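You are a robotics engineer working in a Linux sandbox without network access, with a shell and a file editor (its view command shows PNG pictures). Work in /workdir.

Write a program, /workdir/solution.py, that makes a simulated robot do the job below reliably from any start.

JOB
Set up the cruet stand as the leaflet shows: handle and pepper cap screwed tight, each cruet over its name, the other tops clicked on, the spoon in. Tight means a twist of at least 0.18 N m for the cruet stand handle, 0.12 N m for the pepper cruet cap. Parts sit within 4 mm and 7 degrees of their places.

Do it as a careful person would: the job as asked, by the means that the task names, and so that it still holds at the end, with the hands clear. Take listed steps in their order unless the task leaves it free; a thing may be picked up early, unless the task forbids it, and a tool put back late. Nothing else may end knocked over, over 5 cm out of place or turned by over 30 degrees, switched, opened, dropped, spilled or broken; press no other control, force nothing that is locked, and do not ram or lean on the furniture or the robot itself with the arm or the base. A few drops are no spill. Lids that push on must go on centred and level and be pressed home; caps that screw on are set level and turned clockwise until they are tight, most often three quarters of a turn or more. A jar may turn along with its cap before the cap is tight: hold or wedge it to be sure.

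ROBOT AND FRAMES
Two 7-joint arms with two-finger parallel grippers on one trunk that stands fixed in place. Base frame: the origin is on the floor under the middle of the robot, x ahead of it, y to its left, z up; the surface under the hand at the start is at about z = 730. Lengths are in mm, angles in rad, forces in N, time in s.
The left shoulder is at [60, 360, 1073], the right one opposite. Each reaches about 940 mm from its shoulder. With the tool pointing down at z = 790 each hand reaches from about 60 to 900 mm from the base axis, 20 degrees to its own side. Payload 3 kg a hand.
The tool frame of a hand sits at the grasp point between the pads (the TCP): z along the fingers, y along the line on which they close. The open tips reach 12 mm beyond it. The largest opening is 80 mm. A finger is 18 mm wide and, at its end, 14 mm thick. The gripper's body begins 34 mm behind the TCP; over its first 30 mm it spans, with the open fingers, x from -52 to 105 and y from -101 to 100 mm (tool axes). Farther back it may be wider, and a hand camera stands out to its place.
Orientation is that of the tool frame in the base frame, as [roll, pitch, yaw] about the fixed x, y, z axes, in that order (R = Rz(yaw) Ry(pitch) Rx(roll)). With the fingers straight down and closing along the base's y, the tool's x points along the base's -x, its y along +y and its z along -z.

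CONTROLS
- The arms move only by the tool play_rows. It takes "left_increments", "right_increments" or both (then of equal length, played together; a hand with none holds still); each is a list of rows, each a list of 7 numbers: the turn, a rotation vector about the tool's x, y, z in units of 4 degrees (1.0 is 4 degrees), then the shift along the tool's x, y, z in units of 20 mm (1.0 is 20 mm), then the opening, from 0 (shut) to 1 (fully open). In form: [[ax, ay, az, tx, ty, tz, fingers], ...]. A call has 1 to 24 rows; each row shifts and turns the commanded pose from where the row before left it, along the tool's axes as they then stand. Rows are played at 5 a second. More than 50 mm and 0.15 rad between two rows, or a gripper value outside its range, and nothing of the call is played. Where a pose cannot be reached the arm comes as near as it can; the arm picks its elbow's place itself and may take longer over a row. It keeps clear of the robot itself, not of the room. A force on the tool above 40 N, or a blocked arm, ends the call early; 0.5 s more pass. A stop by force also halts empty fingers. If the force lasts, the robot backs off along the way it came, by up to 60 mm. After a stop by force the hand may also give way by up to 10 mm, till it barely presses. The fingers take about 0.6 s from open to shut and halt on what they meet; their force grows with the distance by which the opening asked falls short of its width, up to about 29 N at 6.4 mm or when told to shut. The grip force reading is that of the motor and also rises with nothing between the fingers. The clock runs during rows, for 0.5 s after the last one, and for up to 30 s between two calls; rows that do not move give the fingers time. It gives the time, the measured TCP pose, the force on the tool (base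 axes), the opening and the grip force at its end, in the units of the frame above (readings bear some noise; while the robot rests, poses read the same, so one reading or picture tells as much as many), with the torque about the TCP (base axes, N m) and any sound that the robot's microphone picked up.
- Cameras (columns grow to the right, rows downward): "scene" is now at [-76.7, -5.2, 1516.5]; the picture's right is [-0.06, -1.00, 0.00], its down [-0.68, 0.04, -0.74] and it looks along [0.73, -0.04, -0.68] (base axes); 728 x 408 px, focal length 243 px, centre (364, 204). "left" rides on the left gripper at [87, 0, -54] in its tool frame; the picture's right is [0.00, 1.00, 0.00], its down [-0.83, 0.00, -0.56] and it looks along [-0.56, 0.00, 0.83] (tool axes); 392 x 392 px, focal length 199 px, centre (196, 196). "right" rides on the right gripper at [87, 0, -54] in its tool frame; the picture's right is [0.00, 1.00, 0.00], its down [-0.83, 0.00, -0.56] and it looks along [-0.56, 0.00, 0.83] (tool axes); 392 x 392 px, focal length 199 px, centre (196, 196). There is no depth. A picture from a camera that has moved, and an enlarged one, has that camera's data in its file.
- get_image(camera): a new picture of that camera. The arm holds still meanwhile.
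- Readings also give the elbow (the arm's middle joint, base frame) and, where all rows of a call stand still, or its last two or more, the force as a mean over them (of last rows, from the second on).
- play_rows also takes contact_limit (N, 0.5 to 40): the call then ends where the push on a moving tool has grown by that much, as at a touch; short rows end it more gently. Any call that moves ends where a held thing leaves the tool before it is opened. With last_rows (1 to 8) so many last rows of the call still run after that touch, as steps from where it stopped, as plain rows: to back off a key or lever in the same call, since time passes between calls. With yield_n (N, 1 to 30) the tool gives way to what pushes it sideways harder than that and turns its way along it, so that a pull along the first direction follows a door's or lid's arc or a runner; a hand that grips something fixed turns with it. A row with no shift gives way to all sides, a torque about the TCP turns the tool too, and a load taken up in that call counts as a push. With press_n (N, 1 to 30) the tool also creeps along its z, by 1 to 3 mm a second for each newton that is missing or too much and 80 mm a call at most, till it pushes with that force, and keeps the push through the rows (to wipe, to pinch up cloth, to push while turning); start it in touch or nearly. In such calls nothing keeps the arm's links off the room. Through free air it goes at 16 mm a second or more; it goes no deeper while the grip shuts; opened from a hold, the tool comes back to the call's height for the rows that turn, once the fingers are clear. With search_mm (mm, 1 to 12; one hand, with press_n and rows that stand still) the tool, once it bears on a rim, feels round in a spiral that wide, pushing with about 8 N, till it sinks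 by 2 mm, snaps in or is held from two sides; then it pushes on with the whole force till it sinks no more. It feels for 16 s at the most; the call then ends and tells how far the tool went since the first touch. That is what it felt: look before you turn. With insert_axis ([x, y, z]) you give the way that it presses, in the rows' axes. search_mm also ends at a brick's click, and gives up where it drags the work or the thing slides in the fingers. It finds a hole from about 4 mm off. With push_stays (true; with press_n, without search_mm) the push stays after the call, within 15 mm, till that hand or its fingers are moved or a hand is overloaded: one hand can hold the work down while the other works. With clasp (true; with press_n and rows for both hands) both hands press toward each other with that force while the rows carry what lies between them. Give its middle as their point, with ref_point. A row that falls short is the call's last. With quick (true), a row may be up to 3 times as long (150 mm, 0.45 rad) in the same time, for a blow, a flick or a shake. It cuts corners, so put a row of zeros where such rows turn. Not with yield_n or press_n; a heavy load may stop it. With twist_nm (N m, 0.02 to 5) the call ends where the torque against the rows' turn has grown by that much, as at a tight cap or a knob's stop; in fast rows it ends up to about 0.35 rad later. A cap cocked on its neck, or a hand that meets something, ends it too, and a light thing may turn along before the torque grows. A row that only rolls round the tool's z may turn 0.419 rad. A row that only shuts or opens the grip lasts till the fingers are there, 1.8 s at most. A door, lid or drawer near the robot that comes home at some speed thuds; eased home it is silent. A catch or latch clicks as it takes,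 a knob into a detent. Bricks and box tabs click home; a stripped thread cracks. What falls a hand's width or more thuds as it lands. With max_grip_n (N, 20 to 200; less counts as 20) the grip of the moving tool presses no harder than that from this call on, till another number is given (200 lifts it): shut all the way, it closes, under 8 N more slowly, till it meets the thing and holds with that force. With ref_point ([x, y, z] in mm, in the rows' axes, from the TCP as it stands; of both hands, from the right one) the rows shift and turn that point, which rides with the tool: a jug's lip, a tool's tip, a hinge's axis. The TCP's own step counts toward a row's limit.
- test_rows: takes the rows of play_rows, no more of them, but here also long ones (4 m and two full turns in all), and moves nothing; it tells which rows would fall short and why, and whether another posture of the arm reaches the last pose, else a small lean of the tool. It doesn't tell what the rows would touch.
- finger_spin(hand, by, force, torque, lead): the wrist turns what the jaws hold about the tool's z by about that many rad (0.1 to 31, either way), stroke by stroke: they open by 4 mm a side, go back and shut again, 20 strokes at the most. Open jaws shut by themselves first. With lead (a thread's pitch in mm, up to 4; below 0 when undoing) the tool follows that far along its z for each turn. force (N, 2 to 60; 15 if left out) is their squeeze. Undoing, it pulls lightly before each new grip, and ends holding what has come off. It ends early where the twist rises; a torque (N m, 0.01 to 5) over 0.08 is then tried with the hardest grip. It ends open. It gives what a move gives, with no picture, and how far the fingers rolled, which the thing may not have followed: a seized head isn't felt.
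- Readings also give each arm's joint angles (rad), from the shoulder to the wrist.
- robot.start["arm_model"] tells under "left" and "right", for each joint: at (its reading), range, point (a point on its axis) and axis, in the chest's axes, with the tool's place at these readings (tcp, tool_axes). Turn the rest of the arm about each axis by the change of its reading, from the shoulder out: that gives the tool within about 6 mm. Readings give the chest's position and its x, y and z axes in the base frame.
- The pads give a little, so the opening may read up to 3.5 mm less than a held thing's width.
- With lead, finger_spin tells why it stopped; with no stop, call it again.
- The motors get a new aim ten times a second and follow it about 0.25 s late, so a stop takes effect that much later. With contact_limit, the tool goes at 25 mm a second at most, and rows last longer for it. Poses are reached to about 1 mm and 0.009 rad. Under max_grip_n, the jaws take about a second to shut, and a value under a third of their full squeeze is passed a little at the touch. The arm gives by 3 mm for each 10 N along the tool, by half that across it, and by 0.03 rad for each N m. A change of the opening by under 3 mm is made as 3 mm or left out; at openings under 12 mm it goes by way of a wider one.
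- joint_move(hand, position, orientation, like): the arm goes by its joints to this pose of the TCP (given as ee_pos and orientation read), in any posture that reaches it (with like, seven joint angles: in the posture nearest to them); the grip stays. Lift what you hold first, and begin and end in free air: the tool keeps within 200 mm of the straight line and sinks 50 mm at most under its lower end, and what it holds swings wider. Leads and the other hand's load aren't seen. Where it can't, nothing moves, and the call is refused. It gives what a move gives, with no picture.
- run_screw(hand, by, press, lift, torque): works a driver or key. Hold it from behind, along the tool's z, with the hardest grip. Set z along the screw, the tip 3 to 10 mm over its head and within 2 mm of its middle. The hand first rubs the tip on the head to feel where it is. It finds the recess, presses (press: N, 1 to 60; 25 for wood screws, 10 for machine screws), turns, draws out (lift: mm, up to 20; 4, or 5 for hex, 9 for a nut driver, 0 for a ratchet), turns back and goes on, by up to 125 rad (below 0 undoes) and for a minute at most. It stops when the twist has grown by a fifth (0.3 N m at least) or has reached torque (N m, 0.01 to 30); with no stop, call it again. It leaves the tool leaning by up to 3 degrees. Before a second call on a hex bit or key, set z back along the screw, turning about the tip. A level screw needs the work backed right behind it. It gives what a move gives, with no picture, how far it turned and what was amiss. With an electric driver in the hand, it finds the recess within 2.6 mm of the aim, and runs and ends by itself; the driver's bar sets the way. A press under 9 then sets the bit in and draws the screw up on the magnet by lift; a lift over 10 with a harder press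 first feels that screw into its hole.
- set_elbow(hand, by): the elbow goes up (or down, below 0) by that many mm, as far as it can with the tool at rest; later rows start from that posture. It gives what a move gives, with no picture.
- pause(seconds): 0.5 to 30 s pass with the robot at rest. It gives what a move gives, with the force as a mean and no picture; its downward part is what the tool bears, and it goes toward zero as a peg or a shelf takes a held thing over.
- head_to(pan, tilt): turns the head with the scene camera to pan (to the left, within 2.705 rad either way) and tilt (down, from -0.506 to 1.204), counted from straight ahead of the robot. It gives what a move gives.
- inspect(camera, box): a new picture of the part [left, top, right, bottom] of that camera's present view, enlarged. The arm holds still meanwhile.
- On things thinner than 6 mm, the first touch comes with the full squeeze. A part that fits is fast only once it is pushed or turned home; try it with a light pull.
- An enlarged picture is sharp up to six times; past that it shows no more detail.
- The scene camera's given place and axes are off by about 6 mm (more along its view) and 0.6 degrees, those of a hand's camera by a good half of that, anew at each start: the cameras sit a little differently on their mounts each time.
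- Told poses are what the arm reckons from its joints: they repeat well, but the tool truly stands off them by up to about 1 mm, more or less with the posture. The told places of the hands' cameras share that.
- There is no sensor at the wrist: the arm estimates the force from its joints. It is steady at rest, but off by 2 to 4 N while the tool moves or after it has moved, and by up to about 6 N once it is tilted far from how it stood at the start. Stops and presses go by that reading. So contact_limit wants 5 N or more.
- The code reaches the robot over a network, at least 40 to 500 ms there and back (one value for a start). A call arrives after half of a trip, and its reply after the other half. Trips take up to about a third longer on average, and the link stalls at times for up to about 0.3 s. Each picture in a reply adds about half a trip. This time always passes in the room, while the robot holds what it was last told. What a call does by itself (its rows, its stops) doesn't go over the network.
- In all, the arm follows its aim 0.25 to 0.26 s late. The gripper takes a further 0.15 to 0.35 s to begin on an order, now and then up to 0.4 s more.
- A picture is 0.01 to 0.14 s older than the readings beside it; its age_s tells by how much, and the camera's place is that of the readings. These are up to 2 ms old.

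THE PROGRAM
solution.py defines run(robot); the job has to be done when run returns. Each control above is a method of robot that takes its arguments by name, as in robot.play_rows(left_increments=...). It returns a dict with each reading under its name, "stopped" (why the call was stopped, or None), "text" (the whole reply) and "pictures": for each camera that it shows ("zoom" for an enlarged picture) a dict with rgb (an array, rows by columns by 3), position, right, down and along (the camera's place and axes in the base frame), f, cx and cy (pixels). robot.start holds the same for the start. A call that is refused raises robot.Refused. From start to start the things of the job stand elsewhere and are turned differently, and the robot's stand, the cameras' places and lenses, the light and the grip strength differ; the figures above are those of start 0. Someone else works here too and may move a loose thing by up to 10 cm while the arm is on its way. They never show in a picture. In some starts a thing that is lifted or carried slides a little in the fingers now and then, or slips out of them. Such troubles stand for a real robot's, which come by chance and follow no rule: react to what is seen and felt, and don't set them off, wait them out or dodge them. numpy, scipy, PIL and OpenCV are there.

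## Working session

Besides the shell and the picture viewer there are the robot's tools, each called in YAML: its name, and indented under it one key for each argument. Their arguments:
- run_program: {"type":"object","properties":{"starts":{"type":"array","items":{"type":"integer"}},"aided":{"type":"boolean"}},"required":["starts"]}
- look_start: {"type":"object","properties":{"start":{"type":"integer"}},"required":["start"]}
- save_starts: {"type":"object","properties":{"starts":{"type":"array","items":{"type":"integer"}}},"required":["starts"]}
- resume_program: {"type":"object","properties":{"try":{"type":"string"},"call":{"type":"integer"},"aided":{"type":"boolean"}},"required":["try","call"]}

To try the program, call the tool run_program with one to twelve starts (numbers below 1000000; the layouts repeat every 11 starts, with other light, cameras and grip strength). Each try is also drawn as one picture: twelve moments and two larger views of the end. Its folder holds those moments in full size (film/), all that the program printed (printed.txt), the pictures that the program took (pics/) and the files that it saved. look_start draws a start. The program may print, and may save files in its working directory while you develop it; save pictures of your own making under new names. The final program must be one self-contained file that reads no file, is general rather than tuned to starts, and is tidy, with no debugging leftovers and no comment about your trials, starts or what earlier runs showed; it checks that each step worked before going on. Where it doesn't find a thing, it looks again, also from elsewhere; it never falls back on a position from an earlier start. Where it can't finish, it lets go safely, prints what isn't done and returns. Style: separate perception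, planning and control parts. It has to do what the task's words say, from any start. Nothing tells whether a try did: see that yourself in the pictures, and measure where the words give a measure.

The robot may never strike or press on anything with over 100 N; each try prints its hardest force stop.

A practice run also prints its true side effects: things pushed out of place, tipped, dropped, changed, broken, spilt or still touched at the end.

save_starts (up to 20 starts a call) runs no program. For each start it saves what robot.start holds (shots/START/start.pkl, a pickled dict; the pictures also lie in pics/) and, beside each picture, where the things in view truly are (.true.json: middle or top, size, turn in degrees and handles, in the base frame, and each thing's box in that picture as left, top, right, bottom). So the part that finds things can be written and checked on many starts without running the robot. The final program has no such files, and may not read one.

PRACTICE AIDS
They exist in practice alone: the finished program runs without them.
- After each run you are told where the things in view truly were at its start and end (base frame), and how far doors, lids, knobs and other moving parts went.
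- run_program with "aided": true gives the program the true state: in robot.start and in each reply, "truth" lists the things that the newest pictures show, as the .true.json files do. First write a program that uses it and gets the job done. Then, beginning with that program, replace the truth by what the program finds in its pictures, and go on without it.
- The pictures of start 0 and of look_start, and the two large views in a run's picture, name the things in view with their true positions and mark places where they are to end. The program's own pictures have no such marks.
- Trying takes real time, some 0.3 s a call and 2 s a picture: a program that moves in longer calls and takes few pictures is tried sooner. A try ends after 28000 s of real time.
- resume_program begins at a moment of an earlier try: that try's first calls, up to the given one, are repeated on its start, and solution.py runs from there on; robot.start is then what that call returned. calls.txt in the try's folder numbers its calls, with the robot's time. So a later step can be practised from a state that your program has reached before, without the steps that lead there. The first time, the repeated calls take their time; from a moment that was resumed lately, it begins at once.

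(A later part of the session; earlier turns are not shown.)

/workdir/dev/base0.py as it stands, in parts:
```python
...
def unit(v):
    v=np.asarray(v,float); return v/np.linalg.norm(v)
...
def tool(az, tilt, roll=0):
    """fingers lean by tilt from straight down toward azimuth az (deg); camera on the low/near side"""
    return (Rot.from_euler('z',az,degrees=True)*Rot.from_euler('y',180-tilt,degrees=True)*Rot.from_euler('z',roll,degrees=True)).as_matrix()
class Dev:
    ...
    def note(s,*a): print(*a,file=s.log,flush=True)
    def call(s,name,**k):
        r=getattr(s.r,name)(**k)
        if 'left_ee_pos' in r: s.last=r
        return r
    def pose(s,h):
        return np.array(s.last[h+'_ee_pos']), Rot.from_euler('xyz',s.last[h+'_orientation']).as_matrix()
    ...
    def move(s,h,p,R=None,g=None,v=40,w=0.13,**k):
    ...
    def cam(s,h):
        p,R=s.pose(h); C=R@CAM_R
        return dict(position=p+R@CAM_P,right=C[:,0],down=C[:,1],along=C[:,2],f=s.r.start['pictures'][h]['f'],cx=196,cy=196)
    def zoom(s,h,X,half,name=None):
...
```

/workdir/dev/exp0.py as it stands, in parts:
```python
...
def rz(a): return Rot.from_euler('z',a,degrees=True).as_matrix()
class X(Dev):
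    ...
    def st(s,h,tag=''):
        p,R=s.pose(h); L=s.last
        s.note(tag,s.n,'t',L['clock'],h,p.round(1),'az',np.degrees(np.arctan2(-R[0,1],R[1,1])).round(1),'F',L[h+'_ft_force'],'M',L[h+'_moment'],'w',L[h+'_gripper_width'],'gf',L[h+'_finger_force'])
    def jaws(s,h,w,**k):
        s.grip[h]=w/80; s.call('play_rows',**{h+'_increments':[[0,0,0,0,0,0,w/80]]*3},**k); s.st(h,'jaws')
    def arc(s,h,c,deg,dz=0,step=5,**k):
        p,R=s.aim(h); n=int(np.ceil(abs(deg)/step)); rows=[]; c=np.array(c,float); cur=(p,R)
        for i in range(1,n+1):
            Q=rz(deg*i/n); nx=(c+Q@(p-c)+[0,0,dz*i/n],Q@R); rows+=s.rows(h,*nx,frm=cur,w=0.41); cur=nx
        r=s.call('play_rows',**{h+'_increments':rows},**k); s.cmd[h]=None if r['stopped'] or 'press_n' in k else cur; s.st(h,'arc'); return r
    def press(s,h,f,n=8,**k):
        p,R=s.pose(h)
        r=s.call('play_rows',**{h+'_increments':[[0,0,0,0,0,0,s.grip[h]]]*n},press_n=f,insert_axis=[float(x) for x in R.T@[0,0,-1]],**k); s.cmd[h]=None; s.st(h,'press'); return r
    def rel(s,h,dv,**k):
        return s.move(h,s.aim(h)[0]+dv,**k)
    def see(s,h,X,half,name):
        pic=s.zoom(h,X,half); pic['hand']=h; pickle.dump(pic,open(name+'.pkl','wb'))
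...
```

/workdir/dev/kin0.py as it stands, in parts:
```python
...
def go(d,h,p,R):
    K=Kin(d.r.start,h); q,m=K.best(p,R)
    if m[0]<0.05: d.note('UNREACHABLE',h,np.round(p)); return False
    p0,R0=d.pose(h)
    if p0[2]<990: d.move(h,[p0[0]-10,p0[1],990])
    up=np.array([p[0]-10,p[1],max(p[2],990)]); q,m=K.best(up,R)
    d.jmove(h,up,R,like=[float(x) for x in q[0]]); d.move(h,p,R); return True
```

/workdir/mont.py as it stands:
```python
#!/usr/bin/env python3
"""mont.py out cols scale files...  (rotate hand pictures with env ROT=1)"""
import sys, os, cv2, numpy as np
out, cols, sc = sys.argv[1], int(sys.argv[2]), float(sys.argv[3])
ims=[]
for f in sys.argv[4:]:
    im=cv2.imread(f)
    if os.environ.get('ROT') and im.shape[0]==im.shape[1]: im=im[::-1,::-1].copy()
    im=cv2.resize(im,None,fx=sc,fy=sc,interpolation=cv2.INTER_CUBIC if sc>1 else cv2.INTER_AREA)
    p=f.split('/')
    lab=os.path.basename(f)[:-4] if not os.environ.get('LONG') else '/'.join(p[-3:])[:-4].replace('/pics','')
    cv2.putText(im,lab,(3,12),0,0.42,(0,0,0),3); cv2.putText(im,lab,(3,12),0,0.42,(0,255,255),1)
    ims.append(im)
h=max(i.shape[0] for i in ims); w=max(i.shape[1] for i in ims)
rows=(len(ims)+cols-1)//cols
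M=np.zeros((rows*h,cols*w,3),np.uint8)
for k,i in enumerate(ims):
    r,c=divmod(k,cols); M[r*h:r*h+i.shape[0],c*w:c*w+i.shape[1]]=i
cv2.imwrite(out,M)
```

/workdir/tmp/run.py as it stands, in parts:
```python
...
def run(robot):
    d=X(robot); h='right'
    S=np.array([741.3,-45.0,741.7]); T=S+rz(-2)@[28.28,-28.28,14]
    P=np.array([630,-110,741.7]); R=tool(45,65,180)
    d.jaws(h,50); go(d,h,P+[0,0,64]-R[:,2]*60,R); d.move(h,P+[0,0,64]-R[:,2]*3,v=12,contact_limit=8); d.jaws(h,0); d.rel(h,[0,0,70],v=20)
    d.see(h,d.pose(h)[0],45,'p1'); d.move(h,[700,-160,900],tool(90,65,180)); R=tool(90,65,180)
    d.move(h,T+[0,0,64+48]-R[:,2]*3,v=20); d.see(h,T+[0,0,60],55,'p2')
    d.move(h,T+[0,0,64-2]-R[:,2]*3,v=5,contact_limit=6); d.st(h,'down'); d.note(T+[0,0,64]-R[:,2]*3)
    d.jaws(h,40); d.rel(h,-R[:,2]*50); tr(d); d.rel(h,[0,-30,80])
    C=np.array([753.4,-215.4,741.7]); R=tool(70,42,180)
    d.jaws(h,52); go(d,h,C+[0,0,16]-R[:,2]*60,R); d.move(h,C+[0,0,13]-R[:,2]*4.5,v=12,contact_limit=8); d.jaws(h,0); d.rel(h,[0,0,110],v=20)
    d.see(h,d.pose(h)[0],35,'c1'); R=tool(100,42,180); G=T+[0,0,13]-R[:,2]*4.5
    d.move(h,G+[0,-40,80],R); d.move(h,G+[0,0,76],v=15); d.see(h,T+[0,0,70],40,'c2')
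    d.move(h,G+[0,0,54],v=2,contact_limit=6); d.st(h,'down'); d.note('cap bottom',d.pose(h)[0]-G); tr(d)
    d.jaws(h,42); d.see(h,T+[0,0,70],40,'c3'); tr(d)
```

```bash
cd /workdir; grep -v -e "get_image taken" -e "inspect" runs/014_start0/log.txt | cut -c1-200; tail -1 runs/014_start0/calls.txt; python3 mont.py tmp/a.png 5 0.9 runs/014_start0/pics/*zoom*.png
```

```text
jaws 1 t 250.0 right [ 500.2 -420.3 1099.9] az 0.0 F [-0.2, -0.7, -0.4] M [0.1, 0.02, -0.01] w 49.6 gf 0.1
jmove right [ 581.5 -148.5  990. ] [0.178, 0.03, 0.162, 2.416, 2.314, 0.557, 0.545]
move right [ 591.5 -148.5  831.1] err [-0.1  0.1  0.1] 0.27 F [0.1, 0.0, 1.4] w 49.6
move right [ 628.1 -111.9  807. ] err [ 0.3 -0.1 -0.7] 0.1 F [-0.2, -0.6, 0.0] w 49.6
jaws 5 t 261.1 right [ 628.2 -112.2  806.2] az -135.1 F [-0.6, -0.6, -0.1] M [-0.03, 0.05, -0.09] w 35.6 gf 28.8
move right [ 628.1 -111.9  877. ] err [ 0.3 -0.1  0.3] 0.1 F [0.3, 0.4, -0.9] w 35.6
130 262.7 s play_rows[ WARN:0@0.013] global loadsave.cpp:275 findDecoder imread_('runs/014_start0/pics/*zoom*.png'): can't open/read file: check file path/integrity
Traceback (most recent call last):
  File "/workdir/mont.py", line 9, in <module>
    im=cv2.resize(im,None,fx=sc,fy=sc,interpolation=cv2.INTER_CUBIC if sc>1 else cv2.INTER_AREA)
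cv2.error: OpenCV(4.12.0) /io/opencv/modules/imgproc/src/resize.cpp:4208: error: (-215:Assertion failed) !ssize.empty() in function 'resize'
```

```bash
cd /workdir; sed -i "s/f=s.r.start\['pictures'\]\[h\]\['f'\]/f=199./" dev/base0.py
python3 - <<'E'
s=open('tmp/run.py').read()
a=s.index("    d.jaws(h,50)"); b=s.index("    d.see(h,d.pose(h)[0],45,'p1')")
open('tmp/run.py','w').write(s[:a]+s[b:])
E
cat dev/base0.py dev/kin0.py dev/exp0.py tmp/run.py > solution.py
```

```text
(no output)
```

resume_program:
  try: "014_start0"
  call: 130
  aided: true

```text
start 0: the program ran to its end; ended at 298 s after 25 calls; force stops 0; side effects: none; picture: runs/015_start0/film.png
truly, at the start (base frame, mm): cruet stand base middle [741.0, -47.0, 782.0], turned -91.0 degrees; cruet ring frame middle [839.0, -381.0, 752.0], turned 88.0 degrees; oil cruet middle [793.0, 218.0, 784.0], turned -1.0 degrees; vinegar cruet middle [622.0, 205.0, 784.0], turned -77.0 degrees; pepper cruet middle [873.0, 84.0, 777.0], turned 131.0 degrees; mustard cruet middle [870.0, -26.0, 774.0], turned 7.0 degrees; mustard spoon middle [851.0, -253.0, 751.0], turned -92.0 degrees; cruet stand handle middle [665.0, -277.0, 749.0], turned 36.0 degrees; oil stopper middle [705.0, 306.0, 752.0], turned 164.0 degrees; vinegar stopper middle [765.0, 67.0, 752.0], turned -2.0 degrees; pepper cruet cap middle [753.0, -216.0, 755.0], turned 173.0 degrees; mustard cruet lid middle [603.0, -395.0, 750.0], turned -141.0 degrees; green baize board middle [741.0, -47.0, 758.0], turned -91.0 degrees
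truly, at the end (base frame, mm): cruet stand base middle [741.0, -44.0, 782.0], turned -92.0 degrees; cruet ring frame middle [741.0, -44.0, 797.0], turned 88.0 degrees; oil cruet middle [793.0, 218.0, 784.0], turned -1.0 degrees; vinegar cruet middle [623.0, 206.0, 784.0], turned -77.0 degrees; pepper cruet middle [769.0, -74.0, 791.0], turned 176.0 degrees; mustard cruet middle [871.0, -26.0, 774.0], turned 7.0 degrees; cruet stand handle middle [741.0, -44.0, 866.0], turned 86.0 degrees; oil stopper middle [705.0, 306.0, 752.0], turned 164.0 degrees; vinegar stopper middle [765.0, 68.0, 752.0], turned -2.0 degrees; pepper cruet cap middle [769.0, -74.0, 835.0], turned -158.0 degrees; mustard cruet lid middle [603.0, -395.0, 750.0], turned -141.0 degrees; green baize board middle [741.0, -47.0, 758.0], turned -91.0 degrees; cruet stand leaflet middle [1077.0, -16.0, 863.0], turned -105.0 degrees
```

```bash
cd /workdir; grep -v -e "get_image taken" -e "inspect" runs/015_start0/log.txt | cut -c1-200; tail -1 runs/015_start0/calls.txt; python3 mont.py tmp/a.png 5 0.9 runs/015_start0/pics/*zoom*.png
```

```text
move right [ 700. -160.  900.] err [-0.4  0.2 -1.1] 0.12 F [0.2, -0.5, -1.6] w 35.6
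move right [768.6 -77.  869. ] err [-0.6  0.6 -0.4] 0.09 F [1.6, -0.7, -2.1] w 35.6
move right [768.6 -77.  819. ] err [ 0.2 -0.3  1.1] 0.09 F [1.7, -0.6, 2.7] w 35.6
down 5 t 270.6 right [768.8 -77.3 820.1] az -90.0 F [1.7, -0.6, 2.7] M [-0.19, 0.23, 0.03] w 35.6 gf 28.9
[768.57581482 -76.96865372 820.96785479]
jaws 6 t 272.4 right [768.3 -77.3 819.3] az -90.0 F [0.7, -0.1, -0.3] M [-0.1, 0.19, -0.1] w 39.6 gf 0.0
move right [ 768.6 -122.3  840.1] err [-0.6 -0.2 -0.2] 0.11 F [0.9, -1.1, 0.3] w 39.6
[('t stand base', [741.0, -44.0, 782.0], -92.0, 0), ('pepper cruet', [768.0, -74.0, 791.0], 176.0, 0), ('er cruet cap', [753.0, -215.0, 755.0], 173.0, 0)]
move right [ 768.6 -152.3  920.1] err [-0.5  0.7  0. ] 0.15 F [1.5, -1.1, -1.3] w 39.6
jaws 10 t 277.2 right [ 768.2 -152.1  920.2] az -90.0 F [1.9, -1.4, -1.2] M [-0.07, 0.38, -0.11] w 51.6 gf 0.1
move right [ 758.2 -152.1  990. ] err [ 0.1 -0.5 -0.3] 0.26 F [0.7, 0.7, -0.9] w 51.6
jmove right [ 729.7 -253.1  990. ] [-0.154, 0.398, 0.218, 1.861, 0.883, 0.799, 1.346]
move right [ 739.7 -253.1  802.3] err [ 0.   0.  -0.3] 0.24 F [-0.1, -1.0, -0.6] w 51.6
move right [ 752.4 -218.2  758. ] err [-0.1  0.4  0.1] 0.25 F [0.3, -0.1, -0.1] w 51.6
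jaws 15 t 286.9 right [ 752.3 -217.8  757.9] az -109.8 F [0.5, -0.3, 0.1] M [-0.08, 0.21, -0.03] w 32.8 gf 28.8
move right [ 752.4 -218.2  868. ] err [-0.6  0.4 -0.3] 0.31 F [1.2, -0.4, -1.7] w 32.8
move right [ 769.1 -117.2  852. ] err [0.5 0.6 0.3] 0.15 F [1.6, -1.0, -0.2] w 32.8
move right [769.1 -77.2 848. ] err [ 0.1 -0.1  0.3] 0.15 F [0.0, -0.3, -0.7] w 32.8
   > 21 play_rows stopped in row 8 (right hand): the force on the tool changed by as much as was asked; the commanded pose now lies on the row's line, as far along as the tool got
stopped stopped in row 8 (right hand): the force on the tool changed by as much as was asked; the commanded pose now lies on the row's line, as far along as the tool got
move right [769.1 -77.2 826. ] err [ 0.4  0.3 11.9] 0.13 F [0.8, -1.1, 1.3] w 32.8
down 21 t 295.2 right [769.5 -76.9 837.9] az -80.1 F [0.8, -1.1, 1.3] M [-0.19, 0.29, 0.01] w 32.8 gf 28.5
cap bottom [ 0.40131528  0.31507289 65.85584829]
[('t stand base', [741.0, -44.0, 782.0], -92.0, 0), ('pepper cruet', [769.0, -74.0, 791.0], 176.0, 0), ('er cruet cap', [769.0, -74.0, 835.0], -158.0, 0)]
jaws 23 t 297.2 right [769.5 -76.9 837.9] az -80.1 F [0.8, -0.8, 0.8] M [-0.17, 0.3, 0.03] w 42.0 gf 0.1
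[('t stand base', [741.0, -44.0, 782.0], -92.0, 0), ('pepper cruet', [769.0, -74.0, 791.0], 176.0, 0), ('er cruet cap', [769.0, -74.0, 835.0], -158.0, 0)]
155 297.9 s get_image
```

View /workdir/tmp/a.png

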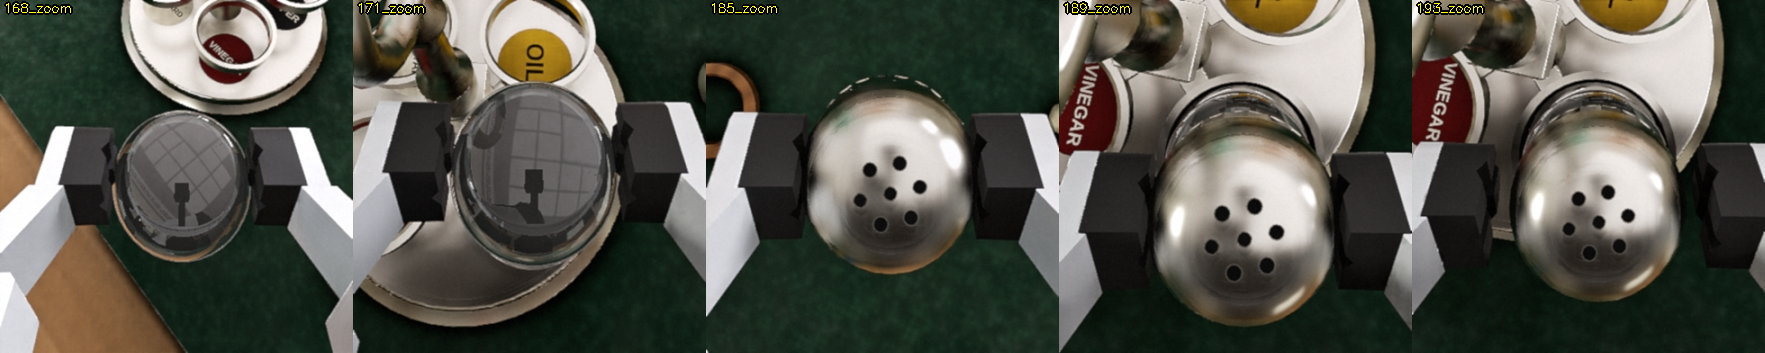

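```bash
cd /workdir; cat > tmp/run.py <<'E'
def tr(d,h='right',keys=('stand base','pepper')):
    t=[t for t in d.call('get_image',camera=h)['truth'] if any(k in t['name'] for k in keys)]
    d.note([ (t['name'][-12:],t['centre'],t['yaw'],t['tilt']) for t in t]); return {t['name']:t for t in t}
def run(robot):
    d=X(robot); h='right'; d.grip[h]=46/80
    T=np.array([769.1,-74.1,755.7]); R=tool(110,60,180); G=T+[0,0,66+10]-R[:,2]*6
    d.move(h,G,R,v=5,w=0.08)
    ax=[float(x) for x in R.T@[0,0,-1]]
    for k in range(16):
        d.jaws(h,0); d.press(h,10,n=3)
        r=d.arc(h,T,-32,step=4,press_n=10,insert_axis=ax,twist_nm=0.25)
        d.jaws(h,44)
        if k%2==0 or r['stopped']: tr(d)
        if r['stopped']: break
        z=d.pose(h)[0][2]; G[2]=min(G[2],z+0.5); R2=rz(-32)@R; d.cmd[h]=None
        d.move(h,T+rz(-32)@(G-T),R2,v=10); d.arc(h,T,32,step=7)
E
cat dev/base0.py dev/kin0.py dev/exp0.py tmp/run.py > solution.py
```

```text
(no output)
```

resume_program:
  try: "015_start0"
  call: 155
  aided: true

```text
start 0: the program ran to its end; ended at 472 s after 105 calls; force stops 0; side effects: cr frame is still touched; picture: runs/016_start0/film.png
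truly, at the start (base frame, mm): cruet stand base middle [741.0, -47.0, 782.0], turned -91.0 degrees; cruet ring frame middle [839.0, -381.0, 752.0], turned 88.0 degrees; oil cruet middle [793.0, 218.0, 784.0], turned -1.0 degrees; vinegar cruet middle [622.0, 205.0, 784.0], turned -77.0 degrees; pepper cruet middle [873.0, 84.0, 777.0], turned 131.0 degrees; mustard cruet middle [870.0, -26.0, 774.0], turned 7.0 degrees; mustard spoon middle [851.0, -253.0, 751.0], turned -92.0 degrees; cruet stand handle middle [665.0, -277.0, 749.0], turned 36.0 degrees; oil stopper middle [705.0, 306.0, 752.0], turned 164.0 degrees; vinegar stopper middle [765.0, 67.0, 752.0], turned -2.0 degrees; pepper cruet cap middle [753.0, -216.0, 755.0], turned 173.0 degrees; mustard cruet lid middle [603.0, -395.0, 750.0], turned -141.0 degrees; green baize board middle [741.0, -47.0, 758.0], turned -91.0 degrees
truly, at the end (base frame, mm): cruet stand base middle [740.0, -43.0, 782.0], turned -92.0 degrees; cruet ring frame middle [740.0, -43.0, 797.0], turned 88.0 degrees; oil cruet middle [793.0, 218.0, 784.0], turned -1.0 degrees; vinegar cruet middle [623.0, 206.0, 784.0], turned -77.0 degrees; pepper cruet middle [769.0, -72.0, 791.0], turned 91.0 degrees; mustard cruet middle [871.0, -26.0, 774.0], turned 7.0 degrees; cruet stand handle middle [740.0, -43.0, 865.0], turned 88.0 degrees; oil stopper middle [706.0, 307.0, 752.0], turned 164.0 degrees; vinegar stopper middle [765.0, 68.0, 752.0], turned -2.0 degrees; pepper cruet cap middle [769.0, -72.0, 834.0], turned 57.0 degrees; mustard cruet lid middle [604.0, -395.0, 750.0], turned -141.0 degrees; green baize board middle [741.0, -47.0, 758.0], turned -91.0 degrees; cruet stand leaflet middle [1077.0, -16.0, 863.0], turned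 -105.0 degrees
```

```bash
cd /workdir; grep -v -e "get_image taken" -e "inspect" -e "^move" -e "^jaws" -e "^press" runs/016_start0/log.txt | grep -v "w 4[34]" | cut -c1-200; tail -1 runs/016_start0/calls.txt; sed -n 1,9p runs/016_start0/log.txt | cut -c1-200
```

```text
arc 4 t 305.3 right [768.4 -79.  833.5] az -102.1 F [2.4, 0.0, 9.6] M [0.19, 0.13, 0.03] w 33.6 gf 28.9
[('t stand base', [741.0, -44.0, 782.0], -92.0, 0), ('er cruet cap', [769.0, -74.0, 835.0], 171.0, 0)]
arc 11 t 316.6 right [768.1 -79.6 827.2] az -101.8 F [2.3, 0.9, 7.8] M [0.08, 0.16, -0.13] w 33.6 gf 28.6
arc 17 t 327.1 right [768.  -79.4 822. ] az -102.0 F [0.4, -0.1, 10.1] M [-0.1, 0.34, -0.08] w 35.2 gf 29.2
[('t stand base', [741.0, -44.0, 782.0], -92.0, 0), ('er cruet cap', [769.0, -73.0, 835.0], 107.0, 0)]
arc 24 t 338.1 right [768.1 -79.9 816.6] az -102.2 F [0.9, -0.4, 9.3] M [0.03, 0.17, -0.18] w 36.8 gf 29.1
arc 30 t 348.9 right [767.6 -79.7 811.1] az -102.0 F [0.7, -0.2, 8.7] M [0.16, 0.13, -0.16] w 36.8 gf 28.4
[('t stand base', [741.0, -44.0, 782.0], -92.0, 0), ('er cruet cap', [769.0, -73.0, 835.0], 43.0, 0)]
arc 37 t 359.5 right [768.  -79.1 806.9] az -101.9 F [2.2, -1.1, 11.4] M [0.09, 0.44, -0.06] w 37.2 gf 29.3
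arc 43 t 370.1 right [768.  -80.1 806.9] az -101.8 F [0.5, -1.9, 11.4] M [0.08, 0.13, 0.08] w 35.6 gf 28.4
[('t stand base', [740.0, -44.0, 782.0], -92.0, 0), ('er cruet cap', [769.0, -72.0, 835.0], -20.0, 0)]
arc 50 t 380.9 right [767.5 -79.1 807. ] az -102.4 F [2.7, -1.3, 8.4] M [0.02, 0.09, -0.16] w 36.8 gf 29.3
arc 56 t 392.2 right [768.8 -79.4 806.9] az -101.8 F [-0.4, -4.0, 11.3] M [-0.01, 0.13, 0.04] w 37.2 gf 29.0
[('t stand base', [741.0, -44.0, 782.0], -92.0, 0), ('er cruet cap', [770.0, -73.0, 835.0], -81.0, 0)]
arc 63 t 402.9 right [768.3 -80.2 806.8] az -102.2 F [4.8, -2.0, 8.6] M [0.0, 0.25, -0.07] w 36.8 gf 28.7
arc 69 t 413.8 right [769.1 -77.4 806.9] az -102.1 F [0.4, -1.1, 8.9] M [0.02, 0.15, -0.01] w 36.0 gf 29.3
[('t stand base', [741.0, -44.0, 782.0], -92.0, 0), ('er cruet cap', [770.0, -73.0, 835.0], -150.0, 0)]
arc 76 t 424.3 right [767.8 -80.5 806.8] az -101.7 F [0.8, -1.9, 8.6] M [-0.02, 0.04, -0.11] w 36.8 gf 29.1
arc 82 t 434.9 right [767.6 -79.6 806.8] az -102.0 F [0.3, -1.1, 9.4] M [-0.05, 0.05, 0.0] w 35.2 gf 29.3
[('t stand base', [740.0, -43.0, 782.0], -92.0, 0), ('er cruet cap', [769.0, -72.0, 835.0], 153.0, 0)]
arc 89 t 445.9 right [768.5 -78.9 806.7] az -101.8 F [-0.7, -2.3, 9.2] M [0.02, 0.17, 0.09] w 36.8 gf 29.2
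arc 95 t 456.3 right [768.2 -80.1 806.6] az -102.4 F [2.1, -2.0, 9.1] M [0.07, 0.15, 0.01] w 36.8 gf 29.2
[('t stand base', [740.0, -43.0, 782.0], -92.0, 0), ('er cruet cap', [769.0, -72.0, 835.0], 90.0, 0)]
arc 102 t 467.5 right [767.8 -78.5 806.8] az -101.9 F [-2.7, -1.5, 8.7] M [0.1, -0.02, -0.19] w 36.8 gf 29.0
260 472.3 s play_rows
move right [770.9 -79.  834.7] err [-0.2  0.5  0.2] 0.35 F [1.2, -0.4, -1.0] w 46.0
jaws 2 t 301.6 right [770.6 -78.8 834.6] az -70.1 F [1.2, -0.2, -1.0] M [-0.23, 0.21, 0.03] w 33.6 gf 28.2
press 3 t 302.9 right [771.7 -79.1 834.4] az -70.1 F [-0.3, -0.8, 12.2] M [-0.25, 0.3, 0.03] w 33.6 gf 29.0
arc 4 t 305.3 right [768.4 -79.  833.5] az -102.1 F [2.4, 0.0, 9.6] M [0.19, 0.13, 0.03] w 33.6 gf 28.9
jaws 5 t 307.3 right [768.6 -79.1 833.6] az -102.0 F [1.1, -0.1, -1.0] M [0.06, 0.15, 0.02] w 43.6 gf 0.1
   > 6 get_image taken
[('t stand base', [741.0, -44.0, 782.0], -92.0, 0), ('er cruet cap', [769.0, -74.0, 835.0], 171.0, 0)]
move right [768.  -79.2 834.1] err [-1.   0.4 -6.2] 0.25 F [1.0, 1.0, -0.7] w 43.6
arc 8 t 310.5 right [768.9 -79.6 828.4] az -69.9 F [1.3, -0.2, -1.8] M [-0.07, 0.29, -0.06] w 43.6 gf 0.1
```

```bash
cd /workdir; cat > tmp/run.py <<'E'
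def tr(d,h='scene',keys=('stand base','pepper')):
    t=[t for t in d.call('get_image',camera=h)['truth'] if any(k in t['name'] for k in keys)]
    d.note([ (t['name'][-12:],t['centre'],t['yaw'],t['tilt']) for t in t]); return {t['name']:t for t in t}
def run(robot):
    d=X(robot); h='right'; d.grip[h]=46/80
    T=np.array([769.1,-74.1,755.7]); R=tool(110,60,180); G=T+[0,0,66+10]-R[:,2]*6
    d.move(h,G,R,v=5,w=0.08)
    ax=[float(x) for x in R.T@[0,0,-1]]
    for k in range(26):
        d.jaws(h,0)
        r=d.arc(h,T,-32,step=4,press_n=10,insert_axis=ax,twist_nm=0.3)
        if k==0: d.note(r['text'])
        d.jaws(h,44)
        if k%2==0 or r['stopped']: tr(d)
        if r['stopped']: break
        d.rel(h,[0,0,9]); d.cmd[h]=None; G[2]-=0.1
        d.move(h,G,R,w=0.13)
E
cat dev/base0.py dev/kin0.py dev/exp0.py tmp/run.py > solution.py
```

```text
(no output)
```

resume_program:
  try: "015_start0"
  call: 155
  aided: true

```text
start 0: the program ran to its end; ended at 546 s after 144 calls; force stops 0; side effects: none; picture: runs/017_start0/film.png
truly, at the start (base frame, mm): cruet stand base middle [741.0, -47.0, 782.0], turned -91.0 degrees; cruet ring frame middle [839.0, -381.0, 752.0], turned 88.0 degrees; oil cruet middle [793.0, 218.0, 784.0], turned -1.0 degrees; vinegar cruet middle [622.0, 205.0, 784.0], turned -77.0 degrees; pepper cruet middle [873.0, 84.0, 777.0], turned 131.0 degrees; mustard cruet middle [870.0, -26.0, 774.0], turned 7.0 degrees; mustard spoon middle [851.0, -253.0, 751.0], turned -92.0 degrees; cruet stand handle middle [665.0, -277.0, 749.0], turned 36.0 degrees; oil stopper middle [705.0, 306.0, 752.0], turned 164.0 degrees; vinegar stopper middle [765.0, 67.0, 752.0], turned -2.0 degrees; pepper cruet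 cap middle [753.0, -216.0, 755.0], turned 173.0 degrees; mustard cruet lid middle [603.0, -395.0, 750.0], turned -141.0 degrees; green baize board middle [741.0, -47.0, 758.0], turned -91.0 degrees
truly, at the end (base frame, mm): cruet stand base middle [741.0, -44.0, 782.0], turned -92.0 degrees; cruet ring frame middle [742.0, -44.0, 797.0], turned 88.0 degrees; oil cruet middle [793.0, 218.0, 784.0], turned -1.0 degrees; vinegar cruet middle [623.0, 206.0, 784.0], turned -77.0 degrees; pepper cruet middle [769.0, -74.0, 791.0], turned -107.0 degrees; mustard cruet middle [871.0, -26.0, 774.0], turned 7.0 degrees; cruet stand handle middle [741.0, -44.0, 866.0], turned 87.0 degrees; oil stopper middle [705.0, 306.0, 752.0], turned 164.0 degrees; vinegar stopper middle [765.0, 68.0, 752.0], turned -2.0 degrees; pepper cruet cap middle [769.0, -74.0, 829.0], turned 120.0 degrees; mustard cruet lid middle [603.0, -395.0, 750.0], turned -141.0 degrees; green baize board middle [741.0, -47.0, 758.0], turned -91.0 degrees; cruet stand leaflet middle [1077.0, -16.0, 863.0], turned -105.0 degrees
```

```bash
cd /workdir; sed -n 1,32p runs/017_start0/log.txt | grep -v -e ^left -e ^chest | cut -c1-200;  sed -n '33,$p' runs/017_start0/log.txt | grep -v -e "get_image taken" -e "inspect" -e "^move" -e "^jaws" -e "^press" | cut -c1-170; tail -1 runs/017_start0/calls.txt
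```

```text
move right [770.9 -79.  834.7] err [-0.1 -0.  -0.6] 0.35 F [1.7, -0.1, -0.5] w 46.0
jaws 2 t 301.5 right [771.1 -78.9 834.9] az -69.8 F [0.7, 0.2, 1.9] M [-0.23, 0.19, 0.0] w 33.6 gf 28.8
arc 3 t 303.9 right [768.2 -78.9 834.2] az -101.8 F [2.3, 0.4, 9.5] M [-0.13, 0.16, -0.1] w 33.6 gf 28.8
clock: 303.9
right_ee_pos: [768.2, -78.9, 834.2]
right_orientation: [3.133, -1.049, 1.373]
right_ft_force: [2.3, 0.4, 9.5]
right_moment: [-0.13, 0.16, -0.1]
right_gripper_width: 33.6
right_finger_force: 28.8
right_joint angles: [-0.112, 0.972, 0.478, 1.489, 1.108, 0.672, 0.988]
right_elbow: [365.0, -356.0, 1190.9]
right joints allow a turn about the tool's z of: [1.047, -5.585]
head pan, tilt: [-0.061, 0.744]
jaws 4 t 305.9 right [768.1 -79.1 834.2] az -101.8 F [1.4, 0.0, 0.1] M [-0.19, 0.25, -0.09] w 43.6 gf 0.0
   > 5 get_image taken
[('t stand base', [741.0, -44.0, 782.0], -92.0, 0), ('pepper cruet', [769.0, -74.0, 791.0], 172.0, 0), ('er cruet cap', [769.0, -74.0, 835.0], 171.0, 0)]
move right [768.1 -79.1 843.2] err [-0.9  0.2 -5.8] 0.0 F [0.2, -0.5, -0.3] w 43.6
move right [770.9 -79.  834.6] err [-0.2  0.3  0.5] 0.56 F [2.0, 0.4, 0.0] w 43.6
jaws 8 t 311.4 right [771.2 -79.4 835.4] az -70.2 F [1.8, 0.0, 0.6] M [-0.08, 0.16, -0.05] w 33.6 gf 28.1
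arc 9 t 313.8 right [768.7 -79.3 834.6] az -101.8 F [-0.4, 0.0, 9.4] M [0.09, 0.15, 0.02] w 33.6 gf 29.0
jaws 10 t 315.8 right [768.1 -79.4 834.6] az -101.9 F [1.0, 0.6, -0.8] M [0.01, 0.16, 0.0] w 43.6 gf 0.2
arc 14 t 322.7 right [767.8 -79.2 833.2] az -102.1 F [1.2, 0.0, 8.9] M [0.07, 0.14, -0.3] w 33.6 gf 29.4
[('t stand base', [741.0, -44.0, 782.0], -92.0, 0), ('pepper cruet', [768.0, -72.0, 791.0], 167.0, 0), ('er cruet cap', [768.0, -72.0, 834.0], 106.0, 0)]
arc 20 t 332.0 right [768.3 -79.9 833.2] az -102.1 F [0.7, -0.4, 10.0] M [0.05, 0.41, 0.04] w 33.6 gf 28.7
arc 25 t 341.2 right [768.5 -79.6 833.8] az -101.6 F [0.0, 0.2, 11.3] M [-0.07, 0.32, -0.11] w 33.2 gf 29.2
[('t stand base', [741.0, -44.0, 782.0], -92.0, 0), ('pepper cruet', [769.0, -72.0, 791.0], 162.0, 0), ('er cruet cap', [769.0, -72.0, 834.0], 42.0, 0)]
arc 31 t 350.9 right [768.6 -79.8 833.5] az -102.2 F [0.4, -0.4, 11.4] M [0.0, 0.13, -0.11] w 33.2 gf 28.8
arc 36 t 359.9 right [768.4 -79.3 833.3] az -101.9 F [2.3, 0.6, 10.4] M [-0.06, 0.24, -0.08] w 33.2 gf 28.5
[('t stand base', [741.0, -44.0, 782.0], -92.0, 0), ('pepper cruet', [769.0, -73.0, 791.0], 158.0, 0), ('er cruet cap', [769.0, -73.0, 833.0], -23.0, 0)]
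arc 42 t 369.4 right [768.8 -79.  833.9] az -102.1 F [2.0, 0.4, 8.0] M [0.05, 0.11, -0.18] w 32.8 gf 29.0
arc 47 t 378.6 right [768.9 -79.2 833.6] az -101.8 F [0.1, 0.9, 10.2] M [0.01, 0.1, -0.3] w 32.8 gf 28.5
[('t stand base', [741.0, -44.0, 782.0], -92.0, 0), ('pepper cruet', [770.0, -74.0, 791.0], 151.0, 0), ('er cruet cap', [770.0, -74.0, 832.0], -87.0, 0)]
arc 53 t 388.6 right [769.  -79.4 833.4] az -101.8 F [2.1, 0.1, 7.9] M [0.02, 0.11, -0.04] w 33.2 gf 28.8
arc 58 t 397.4 right [768.5 -79.6 832.6] az -101.8 F [2.3, -0.1, 10.4] M [0.02, 0.13, -0.08] w 33.2 gf 28.7
[('t stand base', [741.0, -44.0, 782.0], -92.0, 0), ('pepper cruet', [769.0, -74.0, 791.0], 143.0, 0), ('er cruet cap', [769.0, -74.0, 832.0], -150.0, 0)]
arc 64 t 407.2 right [769.2 -79.  832.5] az -101.6 F [2.3, 1.3, 8.8] M [0.12, 0.08, -0.15] w 33.2 gf 29.4
arc 69 t 416.5 right [768.4 -79.4 833. ] az -102.0 F [2.4, 1.5, 10.8] M [0.0, 0.18, -0.06] w 33.2 gf 28.8
[('t stand base', [741.0, -44.0, 782.0], -92.0, 0), ('pepper cruet', [769.0, -74.0, 791.0], 138.0, 0), ('er cruet cap', [769.0, -74.0, 831.0], 149.0, 0)]
arc 75 t 426.0 right [768.  -79.  832.5] az -102.1 F [1.1, -1.1, 10.3] M [0.0, 0.12, -0.16] w 33.2 gf 29.3
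arc 80 t 435.5 right [768.5 -78.8 831.9] az -101.6 F [1.3, 1.3, 10.4] M [0.05, 0.05, -0.16] w 33.2 gf 29.2
[('t stand base', [741.0, -44.0, 782.0], -92.0, 0), ('pepper cruet', [769.0, -73.0, 791.0], 129.0, 0), ('er cruet cap', [769.0, -73.0, 830.0], 88.0, 0)]
arc 86 t 446.2 right [768.8 -79.1 832.6] az -101.8 F [1.7, -0.2, 9.8] M [0.07, 0.16, -0.04] w 33.2 gf 28.5
arc 91 t 455.2 right [768.2 -78.8 831.7] az -102.0 F [0.6, -2.5, 10.4] M [-0.07, 0.27, -0.15] w 33.2 gf 28.4
[('t stand base', [741.0, -44.0, 782.0], -92.0, 0), ('pepper cruet', [769.0, -73.0, 791.0], 125.0, 0), ('er cruet cap', [769.0, -73.0, 830.0], 27.0, 0)]
arc 97 t 465.4 right [768.4 -79.8 832.3] az -101.9 F [1.2, 0.5, 11.7] M [-0.04, 0.19, 0.01] w 33.2 gf 28.8
arc 102 t 474.4 right [768.4 -79.  831.8] az -101.6 F [1.4, -0.5, 9.7] M [-0.02, 0.19, -0.12] w 33.2 gf 29.0
[('t stand base', [741.0, -44.0, 782.0], -92.0, 0), ('pepper cruet', [769.0, -73.0, 791.0], 96.0, 0), ('er cruet cap', [769.0, -73.0, 829.0], -34.0, 0)]
arc 108 t 484.8 right [768.3 -79.1 832.2] az -101.6 F [1.3, -0.2, 9.4] M [0.02, 0.34, -0.14] w 33.2 gf 29.2
arc 113 t 493.9 right [768.5 -79.4 830.3] az -102.3 F [1.7, 0.4, 10.1] M [0.09, 0.32, 0.06] w 33.2 gf 28.2
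[('t stand base', [741.0, -44.0, 782.0], -92.0, 0), ('pepper cruet', [769.0, -74.0, 791.0], 39.0, 0), ('er cruet cap', [769.0, -74.0, 829.0], -92.0, 0)]
arc 119 t 503.8 right [768.5 -79.7 832.5] az -101.7 F [2.8, -0.5, 8.1] M [0.12, 0.28, 0.03] w 33.2 gf 28.7
arc 124 t 512.7 right [767.7 -79.1 831.8] az -101.9 F [1.5, -0.9, 10.0] M [-0.09, 0.23, -0.01] w 33.2 gf 28.8
[('t stand base', [741.0, -44.0, 782.0], -92.0, 0), ('pepper cruet', [768.0, -74.0, 791.0], -22.0, 0), ('er cruet cap', [768.0, -74.0, 829.0], -153.0, 0)]
arc 130 t 522.3 right [768.5 -79.6 830.8] az -102.1 F [0.4, 1.0, 11.1] M [-0.05, 0.25, -0.17] w 33.2 gf 28.8
arc 135 t 531.5 right [768.2 -79.2 830.9] az -102.0 F [1.6, -0.3, 9.8] M [-0.02, 0.24, -0.07] w 33.2 gf 29.0
[('t stand base', [741.0, -44.0, 782.0], -92.0, 0), ('pepper cruet', [769.0, -74.0, 791.0], -78.0, 0), ('er cruet cap', [769.0, -74.0, 829.0], 150.0, 0)]
arc 141 t 541.3 right [768.3 -79.1 830.9] az -102.0 F [1.0, -0.6, 9.5] M [0.07, 0.18, -0.18] w 33.2 gf 29.3
299 546.1 s play_rows
```

```bash
cd /workdir; cat > tmp/run.py <<'E'
def tr(d,h='scene',keys=('stand base','pepper')):
    t=[t for t in d.call('get_image',camera=h)['truth'] if any(k in t['name'] for k in keys)]
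    d.note([ (t['name'][-12:],t['centre'],t['yaw'],t['tilt']) for t in t]); return {t['name']:t for t in t}
def run(robot):
    d=X(robot); h='right'; d.grip[h]=44/80
    T=np.array([769.1,-74.1,755.7]); R=tool(105,60,180); G=T+[0,0,60+10]-R[:,2]*4
    d.cmd[h]=None; d.move(h,G,R,v=5,w=0.08); tr(d)
    for f,side in ((10,0),(20,0),(28,0),(20,0.3),(25,0.4)):
        d.note('--- press',f,side)
        ax=[float(x) for x in R.T@unit([0,side,-1])]
        d.jaws(h,0); d.call('pause',seconds=1); d.st(h,'gripped')
        d.call('play_rows',right_increments=[[0,0,0,0,0,0,0]]*5,press_n=f,insert_axis=ax,push_stays=True); d.cmd[h]=None; d.call('pause',seconds=1); d.st(h,'pressed')
        for i in range(2):
            r=d.arc(h,T,-10,step=1.5,press_n=f,insert_axis=ax,push_stays=True); d.call('pause',seconds=1); d.st(h,'rest')
        d.jaws(h,44); d.call('pause',seconds=1); d.st(h,'open')
        tr(d)
        d.rel(h,[0,0,20]); d.cmd[h]=None
        d.move(h,G,R,w=0.13,v=10)
E
cat dev/base0.py dev/kin0.py dev/exp0.py tmp/run.py > solution.py
```

```text
(no output)
```

resume_program:
  try: "017_start0"
  call: 299
  aided: true

```text
start 0: the program ran to its end; ended at 655 s after 67 calls; force stops 0; side effects: none; picture: runs/018_start0/film.png
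truly, at the start (base frame, mm): cruet stand base middle [741.0, -47.0, 782.0], turned -91.0 degrees; cruet ring frame middle [839.0, -381.0, 752.0], turned 88.0 degrees; oil cruet middle [793.0, 218.0, 784.0], turned -1.0 degrees; vinegar cruet middle [622.0, 205.0, 784.0], turned -77.0 degrees; pepper cruet middle [873.0, 84.0, 777.0], turned 131.0 degrees; mustard cruet middle [870.0, -26.0, 774.0], turned 7.0 degrees; mustard spoon middle [851.0, -253.0, 751.0], turned -92.0 degrees; cruet stand handle middle [665.0, -277.0, 749.0], turned 36.0 degrees; oil stopper middle [705.0, 306.0, 752.0], turned 164.0 degrees; vinegar stopper middle [765.0, 67.0, 752.0], turned -2.0 degrees; pepper cruet cap middle [753.0, -216.0, 755.0], turned 173.0 degrees; mustard cruet lid middle [603.0, -395.0, 750.0], turned -141.0 degrees; green baize board middle [741.0, -47.0, 758.0], turned -91.0 degrees
truly, at the end (base frame, mm): cruet stand base middle [743.0, -43.0, 782.0], turned -92.0 degrees; cruet ring frame middle [743.0, -43.0, 797.0], turned 88.0 degrees; oil cruet middle [793.0, 218.0, 784.0], turned -1.0 degrees; vinegar cruet middle [623.0, 206.0, 784.0], turned -77.0 degrees; pepper cruet middle [770.0, -71.0, 791.0], turned 157.0 degrees; mustard cruet middle [871.0, -26.0, 774.0], turned 7.0 degrees; cruet stand handle middle [743.0, -43.0, 866.0], turned 87.0 degrees; oil stopper middle [706.0, 307.0, 752.0], turned 164.0 degrees; vinegar stopper middle [766.0, 68.0, 752.0], turned -2.0 degrees; pepper cruet cap middle [770.0, -71.0, 829.0], turned 17.0 degrees; mustard cruet lid middle [604.0, -395.0, 750.0], turned -141.0 degrees; green baize board middle [742.0, -47.0, 758.0], turned -91.0 degrees; cruet stand leaflet middle [1077.0, -16.0, 863.0], turned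 -105.0 degrees
```

```bash
cd /workdir; cat runs/018_start0/log.txt | grep -v -e "get_image taken" -e "inspect" -e "^move" -e "^jaws" -e "^arc" | cut -c1-170; tail -1 runs/018_start0/calls.txt
```

```text
[('t stand base', [741.0, -44.0, 782.0], -92.0, 0), ('pepper cruet', [769.0, -74.0, 791.0], -107.0, 0), ('er cruet cap', [769.0, -74.0, 829.0], 120.0, 0)]
--- press 10 0
gripped 4 t 552.1 right [770.3 -77.3 827.4] az -75.1 F [2.1, -1.5, -0.6] M [-0.07, 0.37, -0.01] w 32.8 gf 29.1
pressed 6 t 555.7 right [770.8 -77.2 827.2] az -75.0 F [0.7, -1.8, 9.9] M [-0.03, 0.43, 0.0] w 32.8 gf 28.6
rest 8 t 559.6 right [770.3 -77.2 827.2] az -84.8 F [1.2, -1.0, 8.8] M [-0.19, 0.34, -0.07] w 32.8 gf 28.9
rest 10 t 563.5 right [769.4 -77.3 827.3] az -94.9 F [1.8, -2.1, 9.6] M [-0.01, 0.33, 0.04] w 32.8 gf 29.2
open 12 t 566.9 right [769.1 -77.5 821.8] az -94.9 F [0.4, -0.2, 0.0] M [-0.17, 0.21, -0.2] w 44.0 gf 0.1
[('t stand base', [741.0, -44.0, 782.0], -92.0, 0), ('pepper cruet', [769.0, -74.0, 791.0], -127.0, 0), ('er cruet cap', [769.0, -74.0, 829.0], 100.0, 0)]
--- press 20 0
gripped 17 t 573.1 right [770.7 -77.6 827.7] az -75.1 F [1.4, -1.3, -1.2] M [-0.08, 0.3, 0.02] w 33.6 gf 29.0
pressed 19 t 576.6 right [771.5 -77.2 825.1] az -75.0 F [-2.8, -0.4, 19.6] M [-0.05, 0.36, 0.14] w 33.6 gf 28.6
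rest 21 t 580.5 right [771.2 -77.3 824.5] az -85.1 F [-2.8, -1.6, 18.0] M [-0.15, 0.31, 0.12] w 33.6 gf 29.6
rest 23 t 584.4 right [770.8 -77.3 824.4] az -94.8 F [-0.6, -0.7, 20.4] M [-0.13, 0.31, 0.05] w 33.6 gf 29.4
open 25 t 588.0 right [768.9 -77.5 813.7] az -94.9 F [0.1, -0.2, -0.5] M [-0.28, 0.23, -0.14] w 44.4 gf 0.1
[('t stand base', [742.0, -44.0, 782.0], -92.0, 0), ('pepper cruet', [771.0, -73.0, 791.0], -142.0, 0), ('er cruet cap', [771.0, -73.0, 829.0], 80.0, 0)]
--- press 28 0
gripped 30 t 594.5 right [770.6 -77.8 828. ] az -75.3 F [1.7, -0.8, -0.3] M [-0.23, 0.31, 0.03] w 33.6 gf 28.7
pressed 32 t 598.0 right [772.3 -77.6 824.2] az -75.2 F [-6.4, -3.2, 27.8] M [-0.32, 0.54, 0.17] w 33.6 gf 29.0
rest 34 t 602.0 right [771.8 -77.4 823.7] az -84.9 F [-5.0, -3.6, 28.4] M [-0.03, 0.6, 0.27] w 33.6 gf 28.7
rest 36 t 605.9 right [770.8 -78.  823.5] az -95.1 F [-2.4, -1.5, 29.1] M [-0.07, 0.72, 0.21] w 33.6 gf 28.7
open 38 t 609.6 right [769.5 -79.  809.1] az -95.1 F [1.4, 0.0, -1.1] M [0.0, 0.32, -0.02] w 43.6 gf 0.0
[('t stand base', [742.0, -44.0, 782.0], -92.0, 0), ('pepper cruet', [771.0, -72.0, 791.0], -160.0, 0), ('er cruet cap', [771.0, -72.0, 829.0], 62.0, 0)]
--- press 20 0.3
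gripped 43 t 615.9 right [769.8 -76.8 827.9] az -75.0 F [0.8, 0.0, -0.4] M [-0.2, 0.36, -0.05] w 32.8 gf 29.3
pressed 45 t 619.4 right [771.8 -75.5 827.5] az -75.1 F [-3.2, -5.1, 18.0] M [-0.15, 0.44, -0.08] w 32.8 gf 29.0
rest 47 t 623.4 right [771.3 -75.2 827.3] az -85.0 F [-4.0, -5.0, 19.2] M [0.0, 0.27, -0.29] w 32.8 gf 29.1
rest 49 t 627.3 right [770.9 -74.8 827.2] az -95.2 F [-4.8, -4.2, 18.7] M [-0.05, 0.19, -0.25] w 32.8 gf 28.8
open 51 t 630.9 right [769.  -73.5 816.7] az -95.1 F [0.9, 0.0, -0.1] M [-0.12, 0.16, -0.13] w 44.0 gf 0.0
[('t stand base', [742.0, -44.0, 782.0], -92.0, 0), ('pepper cruet', [771.0, -71.0, 791.0], -180.0, 0), ('er cruet cap', [771.0, -71.0, 829.0], 41.0, 0)]
--- press 25 0.4
gripped 56 t 637.1 right [769.9 -77.8 828.4] az -75.0 F [1.5, -0.3, 0.1] M [-0.26, 0.42, -0.03] w 33.6 gf 28.5
pressed 58 t 640.7 right [772.2 -75.8 826.1] az -74.9 F [-6.1, -9.2, 21.4] M [-0.11, 0.54, -0.01] w 33.2 gf 28.2
rest 60 t 644.7 right [771.6 -76.  825.2] az -84.9 F [-5.0, -9.5, 23.3] M [-0.11, 0.46, -0.03] w 33.6 gf 28.1
rest 62 t 648.6 right [771.1 -75.7 825.1] az -94.9 F [-2.0, -7.4, 21.9] M [0.12, 0.32, 0.02] w 33.6 gf 28.7
open 64 t 651.9 right [768.8 -72.1 812.5] az -94.8 F [-0.3, -2.0, -0.2] M [-0.07, 0.25, -0.27] w 43.6 gf 0.2
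[('t stand base', [743.0, -43.0, 782.0], -92.0, 0), ('pepper cruet', [770.0, -71.0, 791.0], 157.0, 0), ('er cruet cap', [770.0, -71.0, 829.0], 17.0, 0)]
366 654.8 s play_rows
```

```bash
cd /workdir; cat > tmp/run.py <<'E'
def tr(d,h='scene',keys=('pepper',)):
    t=[t for t in d.call('get_image',camera=h)['truth'] if any(k in t['name'] for k in keys)]
    d.note([ (t['name'][-12:],t['centre'],t['yaw'],t['tilt']) for t in t]); return {t['name']:t for t in t}
def run(robot):
    d=X(robot); h='right'
    C=np.array([753.4,-215.4,741.7]); P=np.array([630,-110,741.7]); R=tool(45,0)
    d.jaws(h,52); go(d,h,C+[0,0,60],R); d.move(h,C+[0,0,14],v=12,contact_limit=8); d.jaws(h,0); d.rel(h,[0,0,110],v=20)
    d.move(h,P+[0,0,14+78]); d.move(h,P+[0,0,14+62],v=2,contact_limit=6); d.st(h,'down'); d.jaws(h,44); d.cmd[h]=None
    d.move(h,P+[0,0,66+9],tool(-20,0)); d.jaws(h,0); tr(d)
    for k in range(5):
        d.press(h,10,n=3)
        r=d.arc(h,P,-110,step=10,press_n=10,twist_nm=0.3); d.jaws(h,44); tr(d); d.rel(h,[0,0,10]); d.cmd[h]=None
        d.move(h,P+[0,0,74-1.2*k],tool(-20,0)); d.jaws(h,0)
    for f in (10,15,20,25,25):
        d.note('--- press',f)
        d.call('pause',seconds=1); d.st(h,'gripped')
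        d.press(h,f,n=5,push_stays=True); d.call('pause',seconds=1); d.st(h,'pressed')
        for i in range(3):
            r=d.arc(h,P,-8,step=1.5,press_n=f,push_stays=True); d.call('pause',seconds=1); d.st(h,'rest')
        d.press(h,1,n=8); d.call('pause',seconds=1); d.st(h,'eased')
        d.jaws(h,44); d.call('pause',seconds=1); d.st(h,'open')
        tr(d)
        d.rel(h,[0,0,20]); d.cmd[h]=None
        d.move(h,P+[0,0,69],tool(-20,0),v=10); d.jaws(h,0)
E
cat dev/base0.py dev/kin0.py dev/exp0.py tmp/run.py > solution.py
```

```text
(no output)
```

resume_program:
  try: "013_start0"
  call: 124
  aided: true

```text
start 0: the program ran to its end; ended at 486 s after 132 calls; force stops 0; side effects: cr pepper is still touched; cr pepper top is still touched; picture: runs/019_start0/film.png
truly, at the start (base frame, mm): cruet stand base middle [741.0, -47.0, 782.0], turned -91.0 degrees; cruet ring frame middle [839.0, -381.0, 752.0], turned 88.0 degrees; oil cruet middle [793.0, 218.0, 784.0], turned -1.0 degrees; vinegar cruet middle [622.0, 205.0, 784.0], turned -77.0 degrees; pepper cruet middle [873.0, 84.0, 777.0], turned 131.0 degrees; mustard cruet middle [870.0, -26.0, 774.0], turned 7.0 degrees; mustard spoon middle [851.0, -253.0, 751.0], turned -92.0 degrees; cruet stand handle middle [665.0, -277.0, 749.0], turned 36.0 degrees; oil stopper middle [705.0, 306.0, 752.0], turned 164.0 degrees; vinegar stopper middle [765.0, 67.0, 752.0], turned -2.0 degrees; pepper cruet cap middle [753.0, -216.0, 755.0], turned 173.0 degrees; mustard cruet lid middle [603.0, -395.0, 750.0], turned -141.0 degrees; green baize board middle [741.0, -47.0, 758.0], turned -91.0 degrees
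truly, at the end (base frame, mm): cruet stand base middle [741.0, -44.0, 782.0], turned -92.0 degrees; cruet ring frame middle [742.0, -44.0, 797.0], turned 88.0 degrees; oil cruet middle [793.0, 218.0, 784.0], turned -1.0 degrees; vinegar cruet middle [623.0, 206.0, 784.0], turned -77.0 degrees; pepper cruet middle [627.0, -109.0, 777.0], turned -68.0 degrees; mustard cruet middle [871.0, -26.0, 774.0], turned 7.0 degrees; mustard spoon middle [851.0, -253.0, 751.0], turned -92.0 degrees; cruet stand handle middle [741.0, -44.0, 866.0], turned 87.0 degrees; oil stopper middle [706.0, 307.0, 752.0], turned 164.0 degrees; vinegar stopper middle [766.0, 68.0, 752.0], turned -2.0 degrees; pepper cruet cap middle [627.0, -109.0, 816.0], turned -133.0 degrees; green baize board middle [741.0, -47.0, 758.0], turned -91.0 degrees; cruet stand leaflet middle [1077.0, -16.0, 863.0], turned -105.0 degrees
```

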